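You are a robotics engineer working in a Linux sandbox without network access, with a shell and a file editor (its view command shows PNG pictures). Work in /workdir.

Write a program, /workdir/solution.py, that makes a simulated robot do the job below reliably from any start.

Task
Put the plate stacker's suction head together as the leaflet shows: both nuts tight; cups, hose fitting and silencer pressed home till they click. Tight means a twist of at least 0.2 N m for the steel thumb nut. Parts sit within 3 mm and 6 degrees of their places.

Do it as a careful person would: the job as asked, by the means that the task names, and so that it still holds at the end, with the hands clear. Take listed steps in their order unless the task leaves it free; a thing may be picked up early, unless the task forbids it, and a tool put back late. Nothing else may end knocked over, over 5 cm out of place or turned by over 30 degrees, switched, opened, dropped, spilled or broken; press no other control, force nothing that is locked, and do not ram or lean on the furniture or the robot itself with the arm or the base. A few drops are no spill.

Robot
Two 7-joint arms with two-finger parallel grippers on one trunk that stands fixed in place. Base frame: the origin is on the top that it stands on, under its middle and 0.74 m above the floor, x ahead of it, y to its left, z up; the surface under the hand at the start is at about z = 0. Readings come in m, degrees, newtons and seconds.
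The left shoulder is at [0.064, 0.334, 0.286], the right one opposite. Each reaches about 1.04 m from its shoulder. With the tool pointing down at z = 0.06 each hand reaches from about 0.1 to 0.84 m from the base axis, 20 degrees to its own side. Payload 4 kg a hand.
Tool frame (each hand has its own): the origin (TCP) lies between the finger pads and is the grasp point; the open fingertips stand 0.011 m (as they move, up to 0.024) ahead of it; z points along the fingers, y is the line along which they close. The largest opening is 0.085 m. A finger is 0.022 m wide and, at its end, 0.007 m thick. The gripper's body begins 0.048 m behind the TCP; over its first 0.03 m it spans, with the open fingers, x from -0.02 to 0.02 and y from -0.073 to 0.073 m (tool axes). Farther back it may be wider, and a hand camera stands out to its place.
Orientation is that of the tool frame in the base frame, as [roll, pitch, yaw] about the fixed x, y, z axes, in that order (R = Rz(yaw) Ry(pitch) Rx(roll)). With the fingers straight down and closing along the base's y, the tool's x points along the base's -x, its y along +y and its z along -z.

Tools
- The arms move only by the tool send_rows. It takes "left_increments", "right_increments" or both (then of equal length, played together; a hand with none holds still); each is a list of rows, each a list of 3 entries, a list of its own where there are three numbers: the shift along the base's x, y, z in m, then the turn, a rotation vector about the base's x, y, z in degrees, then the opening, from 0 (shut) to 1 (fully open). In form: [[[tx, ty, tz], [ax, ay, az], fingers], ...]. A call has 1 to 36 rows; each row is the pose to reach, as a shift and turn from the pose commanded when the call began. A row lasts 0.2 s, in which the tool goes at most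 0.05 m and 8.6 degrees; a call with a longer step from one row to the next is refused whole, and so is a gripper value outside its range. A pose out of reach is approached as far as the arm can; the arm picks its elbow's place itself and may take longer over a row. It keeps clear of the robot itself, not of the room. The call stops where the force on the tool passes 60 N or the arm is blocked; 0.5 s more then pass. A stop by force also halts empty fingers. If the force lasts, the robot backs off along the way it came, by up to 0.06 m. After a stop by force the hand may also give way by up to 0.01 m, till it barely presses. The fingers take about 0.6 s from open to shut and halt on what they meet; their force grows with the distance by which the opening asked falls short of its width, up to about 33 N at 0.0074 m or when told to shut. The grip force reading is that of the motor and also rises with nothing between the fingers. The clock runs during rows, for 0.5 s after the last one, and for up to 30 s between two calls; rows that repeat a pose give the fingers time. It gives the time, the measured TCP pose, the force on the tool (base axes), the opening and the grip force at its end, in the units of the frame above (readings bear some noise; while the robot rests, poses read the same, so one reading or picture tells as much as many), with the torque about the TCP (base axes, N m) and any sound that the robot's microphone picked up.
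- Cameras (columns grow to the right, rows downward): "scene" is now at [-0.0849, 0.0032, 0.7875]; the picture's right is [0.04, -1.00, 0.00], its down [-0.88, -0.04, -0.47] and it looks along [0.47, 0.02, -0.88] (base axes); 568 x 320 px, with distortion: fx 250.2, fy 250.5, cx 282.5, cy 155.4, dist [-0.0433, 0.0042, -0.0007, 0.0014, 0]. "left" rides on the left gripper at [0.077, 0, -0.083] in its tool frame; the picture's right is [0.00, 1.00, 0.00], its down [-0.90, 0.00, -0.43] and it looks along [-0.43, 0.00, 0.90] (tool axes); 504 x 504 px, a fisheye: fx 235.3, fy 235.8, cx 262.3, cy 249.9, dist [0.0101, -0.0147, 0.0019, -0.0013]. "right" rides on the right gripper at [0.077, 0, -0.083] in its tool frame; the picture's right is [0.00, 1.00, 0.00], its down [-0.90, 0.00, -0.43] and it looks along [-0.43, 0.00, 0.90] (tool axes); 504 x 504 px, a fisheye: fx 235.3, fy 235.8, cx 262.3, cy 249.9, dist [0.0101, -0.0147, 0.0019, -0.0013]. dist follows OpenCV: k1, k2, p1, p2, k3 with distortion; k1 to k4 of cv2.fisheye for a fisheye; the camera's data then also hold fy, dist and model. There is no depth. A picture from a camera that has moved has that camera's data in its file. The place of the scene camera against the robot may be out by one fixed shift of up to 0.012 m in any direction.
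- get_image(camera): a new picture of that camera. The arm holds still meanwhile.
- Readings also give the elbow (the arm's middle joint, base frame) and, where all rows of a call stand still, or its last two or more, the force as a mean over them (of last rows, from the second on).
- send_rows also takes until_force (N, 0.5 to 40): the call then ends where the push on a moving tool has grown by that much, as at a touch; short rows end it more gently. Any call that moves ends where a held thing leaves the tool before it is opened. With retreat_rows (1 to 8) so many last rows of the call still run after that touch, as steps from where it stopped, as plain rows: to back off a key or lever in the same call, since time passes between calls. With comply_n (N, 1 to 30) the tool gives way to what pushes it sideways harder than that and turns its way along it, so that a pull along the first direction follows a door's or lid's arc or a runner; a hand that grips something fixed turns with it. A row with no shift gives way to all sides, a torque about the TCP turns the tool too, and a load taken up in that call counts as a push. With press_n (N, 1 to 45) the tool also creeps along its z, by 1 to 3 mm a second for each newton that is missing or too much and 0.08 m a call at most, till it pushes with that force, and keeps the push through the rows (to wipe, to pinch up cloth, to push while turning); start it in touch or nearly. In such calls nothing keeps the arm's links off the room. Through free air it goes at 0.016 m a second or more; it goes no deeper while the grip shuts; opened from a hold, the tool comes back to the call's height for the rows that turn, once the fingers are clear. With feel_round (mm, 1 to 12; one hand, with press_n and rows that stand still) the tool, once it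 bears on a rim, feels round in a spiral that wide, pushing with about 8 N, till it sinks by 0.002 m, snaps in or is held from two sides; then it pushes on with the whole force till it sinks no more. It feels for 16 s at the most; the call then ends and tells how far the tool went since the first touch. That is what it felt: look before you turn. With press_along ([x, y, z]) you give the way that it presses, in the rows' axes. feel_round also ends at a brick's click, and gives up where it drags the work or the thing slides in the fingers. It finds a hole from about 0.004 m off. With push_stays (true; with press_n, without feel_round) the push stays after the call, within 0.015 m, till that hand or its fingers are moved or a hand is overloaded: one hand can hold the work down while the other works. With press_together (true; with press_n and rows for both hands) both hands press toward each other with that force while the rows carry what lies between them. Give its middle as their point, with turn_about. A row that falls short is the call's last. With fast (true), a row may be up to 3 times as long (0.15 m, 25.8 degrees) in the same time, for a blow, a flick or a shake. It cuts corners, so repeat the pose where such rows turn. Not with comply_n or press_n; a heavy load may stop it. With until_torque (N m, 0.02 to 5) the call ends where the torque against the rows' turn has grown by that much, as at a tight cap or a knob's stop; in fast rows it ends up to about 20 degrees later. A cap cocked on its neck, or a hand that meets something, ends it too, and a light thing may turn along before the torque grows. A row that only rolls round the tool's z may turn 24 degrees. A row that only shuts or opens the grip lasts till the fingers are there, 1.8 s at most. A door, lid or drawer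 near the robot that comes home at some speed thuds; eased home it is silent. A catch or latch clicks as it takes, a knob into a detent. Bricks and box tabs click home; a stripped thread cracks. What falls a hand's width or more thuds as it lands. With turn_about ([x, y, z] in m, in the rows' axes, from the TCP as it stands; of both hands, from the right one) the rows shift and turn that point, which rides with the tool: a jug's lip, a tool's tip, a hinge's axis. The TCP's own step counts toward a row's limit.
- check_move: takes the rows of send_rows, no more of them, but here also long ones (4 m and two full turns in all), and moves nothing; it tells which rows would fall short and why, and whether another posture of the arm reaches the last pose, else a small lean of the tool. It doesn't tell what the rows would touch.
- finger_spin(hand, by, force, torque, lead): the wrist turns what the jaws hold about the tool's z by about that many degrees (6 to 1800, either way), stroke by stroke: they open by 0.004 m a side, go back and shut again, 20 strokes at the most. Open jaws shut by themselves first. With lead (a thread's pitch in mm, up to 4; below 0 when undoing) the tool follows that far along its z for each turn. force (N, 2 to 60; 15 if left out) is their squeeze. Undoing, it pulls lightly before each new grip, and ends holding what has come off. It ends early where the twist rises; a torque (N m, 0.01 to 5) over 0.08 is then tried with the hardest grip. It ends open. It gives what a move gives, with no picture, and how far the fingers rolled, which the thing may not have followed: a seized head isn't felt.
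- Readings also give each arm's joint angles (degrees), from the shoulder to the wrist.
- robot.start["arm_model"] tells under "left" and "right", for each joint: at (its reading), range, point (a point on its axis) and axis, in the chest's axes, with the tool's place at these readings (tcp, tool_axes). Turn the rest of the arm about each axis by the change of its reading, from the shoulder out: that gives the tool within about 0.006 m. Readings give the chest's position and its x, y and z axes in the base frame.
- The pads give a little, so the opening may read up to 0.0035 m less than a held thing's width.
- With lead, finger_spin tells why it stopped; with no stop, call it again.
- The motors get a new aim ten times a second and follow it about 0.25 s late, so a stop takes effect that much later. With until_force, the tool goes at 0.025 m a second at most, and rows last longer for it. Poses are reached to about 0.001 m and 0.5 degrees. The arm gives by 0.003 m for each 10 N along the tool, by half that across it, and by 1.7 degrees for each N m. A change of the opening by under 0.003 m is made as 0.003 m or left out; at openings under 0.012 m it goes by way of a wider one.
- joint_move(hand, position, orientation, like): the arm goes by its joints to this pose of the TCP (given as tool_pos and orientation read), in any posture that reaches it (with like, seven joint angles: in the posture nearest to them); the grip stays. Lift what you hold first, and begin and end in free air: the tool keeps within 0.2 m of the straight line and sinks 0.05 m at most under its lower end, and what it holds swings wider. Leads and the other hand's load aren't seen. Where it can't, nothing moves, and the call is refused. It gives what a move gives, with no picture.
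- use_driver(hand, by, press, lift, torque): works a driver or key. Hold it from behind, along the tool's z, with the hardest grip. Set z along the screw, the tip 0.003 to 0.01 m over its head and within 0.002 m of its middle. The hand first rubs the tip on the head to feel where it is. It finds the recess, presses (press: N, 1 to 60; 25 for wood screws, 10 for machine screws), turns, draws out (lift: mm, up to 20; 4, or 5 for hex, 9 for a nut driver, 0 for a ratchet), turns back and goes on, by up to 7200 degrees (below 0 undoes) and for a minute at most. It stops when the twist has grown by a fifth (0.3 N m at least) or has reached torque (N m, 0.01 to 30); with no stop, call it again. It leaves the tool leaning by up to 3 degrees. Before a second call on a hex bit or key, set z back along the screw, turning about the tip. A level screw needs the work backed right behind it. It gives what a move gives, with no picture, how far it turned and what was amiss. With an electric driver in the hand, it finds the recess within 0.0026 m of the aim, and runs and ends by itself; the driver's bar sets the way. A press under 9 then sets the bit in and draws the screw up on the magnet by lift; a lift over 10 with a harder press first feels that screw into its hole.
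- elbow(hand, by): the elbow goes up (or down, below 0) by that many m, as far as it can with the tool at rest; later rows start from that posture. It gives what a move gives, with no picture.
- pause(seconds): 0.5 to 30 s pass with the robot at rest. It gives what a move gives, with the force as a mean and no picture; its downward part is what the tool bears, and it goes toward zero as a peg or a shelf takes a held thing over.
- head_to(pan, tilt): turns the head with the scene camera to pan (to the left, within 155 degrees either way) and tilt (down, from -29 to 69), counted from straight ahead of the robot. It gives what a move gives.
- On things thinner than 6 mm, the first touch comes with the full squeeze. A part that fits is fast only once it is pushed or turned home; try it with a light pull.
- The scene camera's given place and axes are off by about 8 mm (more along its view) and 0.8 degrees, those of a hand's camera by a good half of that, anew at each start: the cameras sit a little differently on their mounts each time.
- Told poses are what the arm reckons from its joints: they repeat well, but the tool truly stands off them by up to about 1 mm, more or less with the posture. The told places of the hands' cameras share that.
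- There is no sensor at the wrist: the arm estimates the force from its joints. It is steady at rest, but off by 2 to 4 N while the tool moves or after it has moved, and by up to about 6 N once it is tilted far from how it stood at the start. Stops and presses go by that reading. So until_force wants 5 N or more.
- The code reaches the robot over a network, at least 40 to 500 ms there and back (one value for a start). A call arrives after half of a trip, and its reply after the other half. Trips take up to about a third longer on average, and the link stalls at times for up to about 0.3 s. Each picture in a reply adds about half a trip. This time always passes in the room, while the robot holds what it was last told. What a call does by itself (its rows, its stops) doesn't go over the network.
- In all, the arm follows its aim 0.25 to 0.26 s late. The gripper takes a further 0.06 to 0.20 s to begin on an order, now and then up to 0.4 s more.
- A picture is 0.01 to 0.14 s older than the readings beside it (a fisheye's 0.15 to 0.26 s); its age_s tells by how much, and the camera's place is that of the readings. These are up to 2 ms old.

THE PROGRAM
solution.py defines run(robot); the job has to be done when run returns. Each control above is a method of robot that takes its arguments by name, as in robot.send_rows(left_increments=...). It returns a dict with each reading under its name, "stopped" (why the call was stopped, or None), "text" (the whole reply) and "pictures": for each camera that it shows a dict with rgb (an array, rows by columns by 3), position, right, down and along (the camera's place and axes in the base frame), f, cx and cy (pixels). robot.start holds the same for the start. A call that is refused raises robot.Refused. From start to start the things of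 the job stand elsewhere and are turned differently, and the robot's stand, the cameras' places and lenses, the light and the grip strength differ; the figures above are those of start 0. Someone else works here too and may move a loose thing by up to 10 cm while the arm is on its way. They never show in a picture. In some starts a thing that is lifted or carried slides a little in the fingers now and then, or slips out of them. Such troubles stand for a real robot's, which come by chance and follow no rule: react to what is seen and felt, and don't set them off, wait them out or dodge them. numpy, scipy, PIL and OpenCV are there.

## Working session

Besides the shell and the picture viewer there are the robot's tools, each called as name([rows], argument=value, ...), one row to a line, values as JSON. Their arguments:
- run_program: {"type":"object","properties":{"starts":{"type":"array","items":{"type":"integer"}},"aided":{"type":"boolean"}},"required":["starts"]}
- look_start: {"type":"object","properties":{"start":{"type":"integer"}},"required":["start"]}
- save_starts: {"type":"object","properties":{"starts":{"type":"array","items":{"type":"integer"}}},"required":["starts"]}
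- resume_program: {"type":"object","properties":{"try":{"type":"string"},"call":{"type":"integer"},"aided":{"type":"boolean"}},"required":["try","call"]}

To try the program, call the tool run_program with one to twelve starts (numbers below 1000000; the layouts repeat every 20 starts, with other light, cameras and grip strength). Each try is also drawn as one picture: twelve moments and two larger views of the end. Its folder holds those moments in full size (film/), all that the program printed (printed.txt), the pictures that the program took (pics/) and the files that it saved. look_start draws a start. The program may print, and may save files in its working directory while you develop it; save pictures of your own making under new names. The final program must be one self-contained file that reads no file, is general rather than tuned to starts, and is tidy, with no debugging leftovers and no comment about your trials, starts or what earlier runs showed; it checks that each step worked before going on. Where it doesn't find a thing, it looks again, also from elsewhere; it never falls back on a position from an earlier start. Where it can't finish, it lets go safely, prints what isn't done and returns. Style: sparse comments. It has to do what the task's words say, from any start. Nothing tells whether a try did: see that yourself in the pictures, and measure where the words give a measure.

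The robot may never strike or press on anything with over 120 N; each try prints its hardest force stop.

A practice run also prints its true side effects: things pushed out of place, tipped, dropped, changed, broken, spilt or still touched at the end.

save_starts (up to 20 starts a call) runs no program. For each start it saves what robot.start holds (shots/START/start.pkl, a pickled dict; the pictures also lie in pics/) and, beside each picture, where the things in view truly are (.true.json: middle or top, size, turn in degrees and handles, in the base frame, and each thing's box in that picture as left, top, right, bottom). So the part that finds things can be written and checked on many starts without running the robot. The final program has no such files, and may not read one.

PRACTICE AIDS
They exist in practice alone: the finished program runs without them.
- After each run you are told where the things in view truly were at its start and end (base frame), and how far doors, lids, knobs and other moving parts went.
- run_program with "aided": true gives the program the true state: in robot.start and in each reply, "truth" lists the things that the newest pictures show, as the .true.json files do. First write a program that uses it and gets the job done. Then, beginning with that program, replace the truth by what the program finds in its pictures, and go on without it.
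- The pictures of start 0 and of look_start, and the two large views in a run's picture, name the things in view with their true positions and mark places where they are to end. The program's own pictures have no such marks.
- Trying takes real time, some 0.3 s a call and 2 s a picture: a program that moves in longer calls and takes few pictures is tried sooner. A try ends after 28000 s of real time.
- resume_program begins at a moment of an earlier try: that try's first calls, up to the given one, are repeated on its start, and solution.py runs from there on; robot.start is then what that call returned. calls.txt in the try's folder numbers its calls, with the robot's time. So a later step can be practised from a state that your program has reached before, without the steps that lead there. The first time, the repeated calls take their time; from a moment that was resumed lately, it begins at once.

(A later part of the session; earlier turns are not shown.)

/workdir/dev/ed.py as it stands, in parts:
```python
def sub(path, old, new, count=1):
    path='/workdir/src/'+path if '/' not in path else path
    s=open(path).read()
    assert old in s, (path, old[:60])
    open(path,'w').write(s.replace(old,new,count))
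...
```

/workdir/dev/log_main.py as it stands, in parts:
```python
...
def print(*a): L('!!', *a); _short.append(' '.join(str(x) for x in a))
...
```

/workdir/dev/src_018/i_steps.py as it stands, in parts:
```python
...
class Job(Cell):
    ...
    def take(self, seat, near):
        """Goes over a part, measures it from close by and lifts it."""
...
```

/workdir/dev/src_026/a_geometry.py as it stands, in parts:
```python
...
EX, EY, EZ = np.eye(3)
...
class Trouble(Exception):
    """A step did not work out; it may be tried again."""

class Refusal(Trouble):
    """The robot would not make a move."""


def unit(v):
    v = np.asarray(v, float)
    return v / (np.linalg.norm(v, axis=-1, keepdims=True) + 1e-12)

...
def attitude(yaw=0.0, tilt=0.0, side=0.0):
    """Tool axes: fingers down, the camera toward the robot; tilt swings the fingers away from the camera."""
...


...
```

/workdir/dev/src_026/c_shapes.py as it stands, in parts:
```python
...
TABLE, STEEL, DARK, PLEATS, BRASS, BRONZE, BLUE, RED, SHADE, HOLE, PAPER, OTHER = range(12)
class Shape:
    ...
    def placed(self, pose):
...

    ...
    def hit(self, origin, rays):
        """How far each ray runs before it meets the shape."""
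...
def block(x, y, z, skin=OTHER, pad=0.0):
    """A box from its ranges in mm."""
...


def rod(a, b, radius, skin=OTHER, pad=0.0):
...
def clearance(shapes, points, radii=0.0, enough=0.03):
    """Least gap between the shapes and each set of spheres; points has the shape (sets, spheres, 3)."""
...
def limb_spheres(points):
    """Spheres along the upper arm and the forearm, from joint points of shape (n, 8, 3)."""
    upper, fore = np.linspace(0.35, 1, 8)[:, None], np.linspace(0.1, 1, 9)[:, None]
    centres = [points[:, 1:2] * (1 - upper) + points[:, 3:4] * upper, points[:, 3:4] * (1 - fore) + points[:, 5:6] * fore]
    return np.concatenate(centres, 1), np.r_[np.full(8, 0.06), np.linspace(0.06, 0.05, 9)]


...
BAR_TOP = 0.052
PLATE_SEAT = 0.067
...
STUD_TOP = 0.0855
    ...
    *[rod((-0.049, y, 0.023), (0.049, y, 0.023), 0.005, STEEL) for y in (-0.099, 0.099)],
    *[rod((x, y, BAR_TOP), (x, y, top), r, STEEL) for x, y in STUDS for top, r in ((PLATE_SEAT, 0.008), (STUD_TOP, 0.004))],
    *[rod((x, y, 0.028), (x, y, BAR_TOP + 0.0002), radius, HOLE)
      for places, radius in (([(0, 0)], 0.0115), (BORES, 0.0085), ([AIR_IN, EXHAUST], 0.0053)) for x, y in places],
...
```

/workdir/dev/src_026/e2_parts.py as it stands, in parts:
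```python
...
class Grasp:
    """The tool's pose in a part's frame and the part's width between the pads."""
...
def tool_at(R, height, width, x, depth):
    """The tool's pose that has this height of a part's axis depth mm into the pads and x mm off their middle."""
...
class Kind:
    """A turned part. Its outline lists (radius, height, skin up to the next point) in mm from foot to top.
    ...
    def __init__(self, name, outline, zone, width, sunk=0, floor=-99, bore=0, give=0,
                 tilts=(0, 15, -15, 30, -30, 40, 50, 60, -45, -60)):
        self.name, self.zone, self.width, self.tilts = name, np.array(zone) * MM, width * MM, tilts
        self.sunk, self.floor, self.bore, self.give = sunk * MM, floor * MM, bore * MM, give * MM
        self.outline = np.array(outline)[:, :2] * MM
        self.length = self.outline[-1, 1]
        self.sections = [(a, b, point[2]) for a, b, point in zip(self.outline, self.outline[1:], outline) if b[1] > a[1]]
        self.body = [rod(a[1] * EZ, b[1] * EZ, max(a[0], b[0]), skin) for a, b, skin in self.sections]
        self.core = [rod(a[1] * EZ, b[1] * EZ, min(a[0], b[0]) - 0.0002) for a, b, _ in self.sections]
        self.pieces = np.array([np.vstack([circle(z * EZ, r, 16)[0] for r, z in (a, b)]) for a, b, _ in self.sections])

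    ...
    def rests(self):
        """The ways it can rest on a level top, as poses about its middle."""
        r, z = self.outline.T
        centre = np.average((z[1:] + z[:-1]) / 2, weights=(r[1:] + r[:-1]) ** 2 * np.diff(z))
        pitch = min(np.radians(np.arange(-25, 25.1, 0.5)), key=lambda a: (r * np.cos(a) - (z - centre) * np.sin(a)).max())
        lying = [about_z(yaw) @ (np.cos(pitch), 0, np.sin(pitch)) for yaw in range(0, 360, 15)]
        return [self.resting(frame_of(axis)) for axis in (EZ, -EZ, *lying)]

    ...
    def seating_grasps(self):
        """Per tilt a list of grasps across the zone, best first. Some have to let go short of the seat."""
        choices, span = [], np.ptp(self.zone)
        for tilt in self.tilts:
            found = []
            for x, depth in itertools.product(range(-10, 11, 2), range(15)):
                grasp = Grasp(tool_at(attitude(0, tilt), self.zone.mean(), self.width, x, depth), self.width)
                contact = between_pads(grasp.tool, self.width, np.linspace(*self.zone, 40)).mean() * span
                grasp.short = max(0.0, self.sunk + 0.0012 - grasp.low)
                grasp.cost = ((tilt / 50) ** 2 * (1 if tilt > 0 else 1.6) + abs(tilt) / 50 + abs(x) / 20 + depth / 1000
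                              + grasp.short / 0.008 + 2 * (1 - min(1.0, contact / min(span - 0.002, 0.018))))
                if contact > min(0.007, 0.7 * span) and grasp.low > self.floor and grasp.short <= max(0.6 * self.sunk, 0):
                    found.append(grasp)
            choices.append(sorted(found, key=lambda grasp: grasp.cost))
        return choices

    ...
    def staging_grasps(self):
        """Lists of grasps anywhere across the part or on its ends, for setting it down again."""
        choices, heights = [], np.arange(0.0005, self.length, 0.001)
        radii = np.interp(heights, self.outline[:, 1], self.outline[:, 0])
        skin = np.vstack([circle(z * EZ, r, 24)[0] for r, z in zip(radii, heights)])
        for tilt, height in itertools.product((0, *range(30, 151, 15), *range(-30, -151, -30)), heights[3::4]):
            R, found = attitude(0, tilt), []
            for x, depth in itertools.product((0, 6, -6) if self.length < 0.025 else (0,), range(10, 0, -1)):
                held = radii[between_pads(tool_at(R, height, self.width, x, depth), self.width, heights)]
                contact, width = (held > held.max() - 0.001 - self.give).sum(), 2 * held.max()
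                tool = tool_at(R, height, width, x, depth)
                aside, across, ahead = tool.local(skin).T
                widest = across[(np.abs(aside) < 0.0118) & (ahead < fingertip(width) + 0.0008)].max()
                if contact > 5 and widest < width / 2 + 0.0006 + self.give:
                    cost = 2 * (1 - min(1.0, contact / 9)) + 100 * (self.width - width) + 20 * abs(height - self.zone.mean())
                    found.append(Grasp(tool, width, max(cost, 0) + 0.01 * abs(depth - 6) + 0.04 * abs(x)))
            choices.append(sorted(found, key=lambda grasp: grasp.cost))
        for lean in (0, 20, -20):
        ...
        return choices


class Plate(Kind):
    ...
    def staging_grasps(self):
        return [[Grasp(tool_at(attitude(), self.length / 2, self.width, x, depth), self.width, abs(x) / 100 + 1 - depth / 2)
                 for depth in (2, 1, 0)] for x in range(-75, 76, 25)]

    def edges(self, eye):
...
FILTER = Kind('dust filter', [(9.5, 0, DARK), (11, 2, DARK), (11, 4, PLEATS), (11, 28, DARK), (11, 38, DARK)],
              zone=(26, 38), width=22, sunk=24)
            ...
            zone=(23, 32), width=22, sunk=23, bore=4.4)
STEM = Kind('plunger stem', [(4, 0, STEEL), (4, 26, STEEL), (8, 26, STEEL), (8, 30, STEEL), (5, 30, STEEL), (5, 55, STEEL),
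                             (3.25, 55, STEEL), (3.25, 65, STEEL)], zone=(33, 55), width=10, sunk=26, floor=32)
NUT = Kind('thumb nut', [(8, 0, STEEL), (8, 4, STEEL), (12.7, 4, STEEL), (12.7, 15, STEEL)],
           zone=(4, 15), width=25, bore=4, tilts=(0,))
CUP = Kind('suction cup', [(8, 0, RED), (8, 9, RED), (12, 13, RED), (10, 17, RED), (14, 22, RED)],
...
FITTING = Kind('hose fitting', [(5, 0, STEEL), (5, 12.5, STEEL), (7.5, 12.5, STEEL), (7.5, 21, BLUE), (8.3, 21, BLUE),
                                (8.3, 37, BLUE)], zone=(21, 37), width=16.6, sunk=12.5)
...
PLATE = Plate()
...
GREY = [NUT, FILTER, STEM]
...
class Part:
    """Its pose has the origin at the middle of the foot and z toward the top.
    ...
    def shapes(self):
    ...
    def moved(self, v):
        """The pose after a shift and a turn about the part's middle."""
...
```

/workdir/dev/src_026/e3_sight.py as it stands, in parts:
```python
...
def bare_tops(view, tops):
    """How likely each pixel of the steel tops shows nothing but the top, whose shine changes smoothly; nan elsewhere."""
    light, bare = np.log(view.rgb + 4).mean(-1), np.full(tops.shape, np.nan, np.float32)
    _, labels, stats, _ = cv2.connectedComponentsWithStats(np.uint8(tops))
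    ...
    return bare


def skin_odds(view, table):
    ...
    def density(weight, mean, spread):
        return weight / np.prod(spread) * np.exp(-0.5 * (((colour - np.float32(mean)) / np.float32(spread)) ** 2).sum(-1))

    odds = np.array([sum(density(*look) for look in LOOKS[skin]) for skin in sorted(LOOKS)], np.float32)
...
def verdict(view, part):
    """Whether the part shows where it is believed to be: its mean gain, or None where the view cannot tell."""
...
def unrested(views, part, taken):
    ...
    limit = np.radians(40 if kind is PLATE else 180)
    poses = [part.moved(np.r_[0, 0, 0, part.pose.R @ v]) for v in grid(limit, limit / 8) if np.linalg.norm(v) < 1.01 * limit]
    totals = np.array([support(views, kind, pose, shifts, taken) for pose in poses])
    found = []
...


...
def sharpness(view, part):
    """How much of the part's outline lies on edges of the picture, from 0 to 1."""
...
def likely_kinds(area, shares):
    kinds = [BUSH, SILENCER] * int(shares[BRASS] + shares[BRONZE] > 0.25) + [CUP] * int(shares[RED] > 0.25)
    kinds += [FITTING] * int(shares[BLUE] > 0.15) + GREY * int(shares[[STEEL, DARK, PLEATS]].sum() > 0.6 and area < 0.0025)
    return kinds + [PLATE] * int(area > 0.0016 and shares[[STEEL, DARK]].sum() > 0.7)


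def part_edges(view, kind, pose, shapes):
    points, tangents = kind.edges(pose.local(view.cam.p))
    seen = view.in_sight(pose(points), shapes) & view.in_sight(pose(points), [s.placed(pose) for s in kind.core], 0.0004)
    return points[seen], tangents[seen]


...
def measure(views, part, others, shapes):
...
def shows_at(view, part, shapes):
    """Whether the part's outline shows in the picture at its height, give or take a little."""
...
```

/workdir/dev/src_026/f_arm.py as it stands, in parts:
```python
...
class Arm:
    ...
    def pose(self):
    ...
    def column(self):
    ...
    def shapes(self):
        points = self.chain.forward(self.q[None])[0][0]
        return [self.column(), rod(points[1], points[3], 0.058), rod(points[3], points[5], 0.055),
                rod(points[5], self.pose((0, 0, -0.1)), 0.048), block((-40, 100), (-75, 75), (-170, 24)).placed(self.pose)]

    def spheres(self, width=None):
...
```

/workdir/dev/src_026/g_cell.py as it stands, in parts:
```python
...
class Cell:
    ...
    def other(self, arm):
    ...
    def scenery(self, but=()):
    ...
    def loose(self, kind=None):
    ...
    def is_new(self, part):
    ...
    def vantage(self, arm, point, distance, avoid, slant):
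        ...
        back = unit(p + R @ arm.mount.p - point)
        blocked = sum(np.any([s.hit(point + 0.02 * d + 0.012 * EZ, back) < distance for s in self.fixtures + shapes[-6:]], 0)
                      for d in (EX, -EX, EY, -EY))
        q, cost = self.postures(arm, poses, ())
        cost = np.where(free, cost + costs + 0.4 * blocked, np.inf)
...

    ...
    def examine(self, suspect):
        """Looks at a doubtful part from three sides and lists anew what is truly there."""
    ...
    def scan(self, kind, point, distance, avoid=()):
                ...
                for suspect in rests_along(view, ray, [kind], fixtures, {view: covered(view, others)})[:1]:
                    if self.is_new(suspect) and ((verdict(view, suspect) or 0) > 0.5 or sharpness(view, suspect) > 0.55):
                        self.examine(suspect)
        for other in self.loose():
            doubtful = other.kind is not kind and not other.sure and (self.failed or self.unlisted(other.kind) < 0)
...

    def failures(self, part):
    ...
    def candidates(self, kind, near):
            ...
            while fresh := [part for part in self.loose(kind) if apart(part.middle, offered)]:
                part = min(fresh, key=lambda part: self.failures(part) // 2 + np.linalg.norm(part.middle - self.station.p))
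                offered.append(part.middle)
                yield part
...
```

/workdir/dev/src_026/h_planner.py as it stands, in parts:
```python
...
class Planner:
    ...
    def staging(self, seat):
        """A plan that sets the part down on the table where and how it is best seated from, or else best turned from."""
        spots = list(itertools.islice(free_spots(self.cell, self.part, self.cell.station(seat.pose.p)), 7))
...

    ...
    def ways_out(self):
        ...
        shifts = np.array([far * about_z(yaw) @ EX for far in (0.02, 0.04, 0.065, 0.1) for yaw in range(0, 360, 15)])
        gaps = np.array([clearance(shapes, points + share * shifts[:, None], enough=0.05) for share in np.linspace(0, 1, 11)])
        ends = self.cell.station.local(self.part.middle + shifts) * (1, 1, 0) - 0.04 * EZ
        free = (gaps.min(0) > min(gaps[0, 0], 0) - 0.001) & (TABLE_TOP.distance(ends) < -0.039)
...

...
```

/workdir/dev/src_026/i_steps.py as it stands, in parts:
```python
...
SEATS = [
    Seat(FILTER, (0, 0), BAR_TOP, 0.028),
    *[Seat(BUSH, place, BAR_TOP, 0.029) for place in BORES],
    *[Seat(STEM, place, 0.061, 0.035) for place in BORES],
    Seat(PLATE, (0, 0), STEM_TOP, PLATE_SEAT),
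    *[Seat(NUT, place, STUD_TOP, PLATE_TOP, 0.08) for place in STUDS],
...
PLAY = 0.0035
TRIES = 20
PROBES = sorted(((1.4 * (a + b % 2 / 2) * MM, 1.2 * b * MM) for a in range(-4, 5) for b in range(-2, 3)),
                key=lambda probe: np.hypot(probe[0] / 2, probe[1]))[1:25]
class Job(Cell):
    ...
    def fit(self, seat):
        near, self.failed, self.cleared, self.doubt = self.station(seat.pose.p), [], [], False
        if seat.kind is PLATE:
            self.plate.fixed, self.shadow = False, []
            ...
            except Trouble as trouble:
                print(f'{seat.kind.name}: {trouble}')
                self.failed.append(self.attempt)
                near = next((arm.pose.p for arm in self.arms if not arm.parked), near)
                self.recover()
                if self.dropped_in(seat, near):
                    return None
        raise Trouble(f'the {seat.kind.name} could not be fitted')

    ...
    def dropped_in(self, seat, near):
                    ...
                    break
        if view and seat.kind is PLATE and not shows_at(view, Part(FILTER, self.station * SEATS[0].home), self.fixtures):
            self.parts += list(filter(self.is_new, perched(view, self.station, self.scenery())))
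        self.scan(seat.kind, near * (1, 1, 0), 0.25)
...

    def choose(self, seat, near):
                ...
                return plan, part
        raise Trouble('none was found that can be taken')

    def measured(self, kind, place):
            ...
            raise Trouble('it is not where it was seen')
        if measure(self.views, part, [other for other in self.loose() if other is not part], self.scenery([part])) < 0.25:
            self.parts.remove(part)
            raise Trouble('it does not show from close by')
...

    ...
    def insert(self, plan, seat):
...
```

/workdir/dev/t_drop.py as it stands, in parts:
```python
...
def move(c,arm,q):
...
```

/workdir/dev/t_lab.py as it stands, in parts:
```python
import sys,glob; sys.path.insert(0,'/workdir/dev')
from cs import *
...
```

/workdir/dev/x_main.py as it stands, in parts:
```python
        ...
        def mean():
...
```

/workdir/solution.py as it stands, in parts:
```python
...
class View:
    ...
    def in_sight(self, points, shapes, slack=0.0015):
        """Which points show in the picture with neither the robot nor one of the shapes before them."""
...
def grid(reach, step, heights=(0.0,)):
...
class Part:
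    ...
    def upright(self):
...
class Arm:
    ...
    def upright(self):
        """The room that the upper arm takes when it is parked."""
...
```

```bash
cd /workdir; cat dev/ed.py; cat > /tmp/e.py <<'EOF'
import sys; sys.path.insert(0,'/workdir/dev')
from ed import *
def S(f,a,b): sub('/workdir/src/'+f,a,b)
S('c_shapes.py',"""    centres = [points[:, 1:2] * (1 - upper) + points[:, 3:4] * upper, points[:, 3:4] * (1 - fore) + points[:, 5:6] * fore]
""","""    shoulder, elbow, wrist = points[:, 1:2], points[:, 3:4], points[:, 5:6]
    centres = [shoulder * (1 - upper) + elbow * upper, elbow * (1 - fore) + wrist * fore]
""")
S('c_shapes.py',"""    *[rod((x, y, BAR_TOP), (x, y, top), r, STEEL) for x, y in STUDS for top, r in ((PLATE_SEAT, 0.008), (STUD_TOP, 0.004))],
""","""    *[rod((x, y, BAR_TOP), (x, y, top), radius, STEEL)
      for x, y in STUDS for top, radius in ((PLATE_SEAT, 0.008), (STUD_TOP, 0.004))],
""")
S('e2_parts.py',"""        self.sections = [(a, b, point[2]) for a, b, point in zip(self.outline, self.outline[1:], outline) if b[1] > a[1]]
""","""        skins = [point[2] for point in outline]
        self.sections = [(a, b, skin) for a, b, skin in zip(self.outline, self.outline[1:], skins) if b[1] > a[1]]
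""")
S('e2_parts.py',"""        pitch = min(np.radians(np.arange(-25, 25.1, 0.5)), key=lambda a: (r * np.cos(a) - (z - centre) * np.sin(a)).max())
""","""        pitches = np.radians(np.arange(-25, 25.1, 0.5))
        pitch = min(pitches, key=lambda a: (r * np.cos(a) - (z - centre) * np.sin(a)).max())
""")
S('e2_parts.py',"""                if contact > min(0.007, 0.7 * span) and grasp.low > self.floor and grasp.short <= max(0.6 * self.sunk, 0):
""","""                firm = contact > min(0.007, 0.7 * span)
                if firm and grasp.low > self.floor and grasp.short <= max(0.6 * self.sunk, 0):
""")
S('e2_parts.py',"""                    cost = 2 * (1 - min(1.0, contact / 9)) + 100 * (self.width - width) + 20 * abs(height - self.zone.mean())
""","""                    cost = (2 * (1 - min(1.0, contact / 9)) + 100 * (self.width - width)
                            + 20 * abs(height - self.zone.mean()))
""")
S('e2_parts.py',"""        return [[Grasp(tool_at(attitude(), self.length / 2, self.width, x, depth), self.width, abs(x) / 100 + 1 - depth / 2)
                 for depth in (2, 1, 0)] for x in range(-75, 76, 25)]
""","""        def grasp(x, depth):
            tool = tool_at(attitude(), self.length / 2, self.width, x, depth)
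            return Grasp(tool, self.width, abs(x) / 100 + 1 - depth / 2)
        return [[grasp(x, depth) for depth in (2, 1, 0)] for x in range(-75, 76, 25)]
""")
S('e2_parts.py',"""STEM = Kind('plunger stem', [(4, 0, STEEL), (4, 26, STEEL), (8, 26, STEEL), (8, 30, STEEL), (5, 30, STEEL), (5, 55, STEEL),
                             (3.25, 55, STEEL), (3.25, 65, STEEL)], zone=(33, 55), width=10, sunk=26, floor=32)
""","""STEM = Kind('plunger stem', [(4, 0, STEEL), (4, 26, STEEL), (8, 26, STEEL), (8, 30, STEEL), (5, 30, STEEL),
                             (5, 55, STEEL), (3.25, 55, STEEL), (3.25, 65, STEEL)],
            zone=(33, 55), width=10, sunk=26, floor=32)
""")
S('e3_sight.py',"""    \"\"\"How likely each pixel of the steel tops shows nothing but the top, whose shine changes smoothly; nan elsewhere.\"\"\"
""","""    \"\"\"How likely each pixel of the steel tops shows only the top, whose shine changes smoothly; nan elsewhere.\"\"\"
""")
S('e3_sight.py',"""        return weight / np.prod(spread) * np.exp(-0.5 * (((colour - np.float32(mean)) / np.float32(spread)) ** 2).sum(-1))
""","""        off = (colour - np.float32(mean)) / np.float32(spread)
        return weight / np.prod(spread) * np.exp(-0.5 * (off ** 2).sum(-1))
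""")
S('e3_sight.py',"""    poses = [part.moved(np.r_[0, 0, 0, part.pose.R @ v]) for v in grid(limit, limit / 8) if np.linalg.norm(v) < 1.01 * limit]
""","""    leans = [v for v in grid(limit, limit / 8) if np.linalg.norm(v) < 1.01 * limit]
    poses = [part.moved(np.r_[0, 0, 0, part.pose.R @ v]) for v in leans]
""")
S('e3_sight.py',"""    kinds += [FITTING] * int(shares[BLUE] > 0.15) + GREY * int(shares[[STEEL, DARK, PLEATS]].sum() > 0.6 and area < 0.0025)
""","""    kinds += [FITTING] * int(shares[BLUE] > 0.15)
    kinds += GREY * int(shares[[STEEL, DARK, PLEATS]].sum() > 0.6 and area < 0.0025)
""")
S('e3_sight.py',"""    seen = view.in_sight(pose(points), shapes) & view.in_sight(pose(points), [s.placed(pose) for s in kind.core], 0.0004)
""","""    core = [shape.placed(pose) for shape in kind.core]
    seen = view.in_sight(pose(points), shapes) & view.in_sight(pose(points), core, 0.0004)
""")
S('f_arm.py',"""        return [self.column(), rod(points[1], points[3], 0.058), rod(points[3], points[5], 0.055),
                rod(points[5], self.pose((0, 0, -0.1)), 0.048), block((-40, 100), (-75, 75), (-170, 24)).placed(self.pose)]
""","""        hand = block((-40, 100), (-75, 75), (-170, 24)).placed(self.pose)
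        return [self.column(), rod(points[1], points[3], 0.058), rod(points[3], points[5], 0.055),
                rod(points[5], self.pose((0, 0, -0.1)), 0.048), hand]
""")
S('g_cell.py',"""        blocked = sum(np.any([s.hit(point + 0.02 * d + 0.012 * EZ, back) < distance for s in self.fixtures + shapes[-6:]], 0)
                      for d in (EX, -EX, EY, -EY))
""","""        screens = self.fixtures + shapes[-6:]
        blocked = sum(np.any([s.hit(point + 0.02 * d + 0.012 * EZ, back) < distance for s in screens], 0)
                      for d in (EX, -EX, EY, -EY))
""")
S('g_cell.py',"""                    if self.is_new(suspect) and ((verdict(view, suspect) or 0) > 0.5 or sharpness(view, suspect) > 0.55):
                        self.examine(suspect)
""","""                    shows = (verdict(view, suspect) or 0) > 0.5 or sharpness(view, suspect) > 0.55
                    if shows and self.is_new(suspect):
                        self.examine(suspect)
""")
S('g_cell.py',"""                part = min(fresh, key=lambda part: self.failures(part) // 2 + np.linalg.norm(part.middle - self.station.p))
""","""                part = min(fresh, key=lambda p: self.failures(p) // 2 + np.linalg.norm(p.middle - self.station.p))
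""")
S('h_planner.py',"""A plan that sets the part down on the table where and how it is best seated from, or else best turned from.""","""A plan that sets the part down on the table as it is best seated from, or else best turned from.""")
S('h_planner.py',"""        gaps = np.array([clearance(shapes, points + share * shifts[:, None], enough=0.05) for share in np.linspace(0, 1, 11)])
""","""        gaps = np.array([clearance(shapes, points + k / 10 * shifts[:, None], enough=0.05) for k in range(11)])
""")
S('i_steps.py',"""        if view and seat.kind is PLATE and not shows_at(view, Part(FILTER, self.station * SEATS[0].home), self.fixtures):
""","""        beneath = Part(FILTER, self.station * SEATS[0].home)
        if view and seat.kind is PLATE and not shows_at(view, beneath, self.fixtures):
""")
S('i_steps.py',"""        if measure(self.views, part, [other for other in self.loose() if other is not part], self.scenery([part])) < 0.25:
""","""        others = [other for other in self.loose() if other is not part]
        if measure(self.views, part, others, self.scenery([part])) < 0.25:
""")
S('a_geometry.py',"""class Refusal(Trouble):
    \"\"\"The robot would not make a move.\"\"\"
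""","""class Refusal(Trouble):
    \"\"\"The robot would not make a move.\"\"\"


class Missing(Trouble):
    \"\"\"A search of the whole table brought up nothing to take.\"\"\"
""")
S('i_steps.py',"raise Trouble('none was found that can be taken')","raise Missing('none was found that can be taken')")
S('i_steps.py',"TRIES = 20\n","TRIES, SEARCHES = 20, 4\n")
S('i_steps.py',"""        near, self.failed, self.cleared, self.doubt = self.station(seat.pose.p), [], [], False
""","""        near, searches = self.station(seat.pose.p), 0
        self.failed, self.cleared, self.doubt = [], [], False
""")
S('i_steps.py',"""                print(f'{seat.kind.name}: {trouble}')
                self.failed.append(self.attempt)
""","""                print(f'{seat.kind.name}: {trouble}')
                searches += isinstance(trouble, Missing)
                if searches == SEARCHES:
                    break
                self.failed.append(self.attempt)
""")
EOF
python /tmp/e.py; awk 'length>120 {print FILENAME": "FNR": "length}' src/*.py; ./build.sh; wc solution.py; grep -n '#' solution.py
```

```text
def sub(path, old, new, count=1):
    path='/workdir/src/'+path if '/' not in path else path
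    s=open(path).read()
    assert old in s, (path, old[:60])
    open(path,'w').write(s.replace(old,new,count))
def between(path, a, b, new):
    path='/workdir/src/'+path if '/' not in path else path
    s=open(path).read(); i=s.index(a); j=s.index(b,i) if b else len(s)
    open(path,'w').write(s[:i]+new+s[j:])
  2122  13140 104864 solution.py
91:# ---------------------------------------------------------------- kinematics
173:# ---------------------------------------------------------------- shapes of the robot and the station
296:# The station in its own frame: the origin is on the table under the middle of the manifold bar.
337:# ---------------------------------------------------------------- pictures
490:# ---------------------------------------------------------------- finding the station
577:# ---------------------------------------------------------------- the parts
787:# ---------------------------------------------------------------- finding parts
789:# Per skin: weight, mean and spread of log brightness, log red/green and log blue/green, all relative to the table.
1166:# ---------------------------------------------------------------- one arm
1265:# ---------------------------------------------------------------- moving about the station
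1596:# ---------------------------------------------------------------- choosing how to take a part and set it down
1799:# ---------------------------------------------------------------- the steps of the leaflet
```

```bash
cd /workdir; cat > /tmp/e.py <<'EOF'
import sys; sys.path.insert(0,'/workdir/dev')
from ed import *
sub('g_cell.py',"        screens = self.fixtures + shapes[-6:]\n","        screens = self.fixtures + [arm.column(), self.other(arm).column(), self.other(arm).upright()]\n")
EOF
python /tmp/e.py; ./build.sh; cp -r src dev/src_027; tail -22 solution.py
```

```text
            raise Trouble('it is not in its seat')
        self.parts.append(part)
        if height > 0.0025 or not arm.snapped and height > 0.0008:
            part.pose = part.pose.shifted(height * EZ)
            raise Trouble('it does not go home')
        part.fixed = True


def run(robot):
    job, left = Job(robot), list(SEATS)
    try:
        job.begin()
        while left:
            job.fit(left[0])
            left.pop(0)
    except Exception as trouble:
        print(f'Stopped: {trouble}.')
        job.recover()
    for arm in job.arms:
        with contextlib.suppress(Trouble):
            job.park(arm)
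    print('Not done: ' + ', '.join(seat.kind.name for seat in left) + '.' if left else 'The suction head is assembled.')
```

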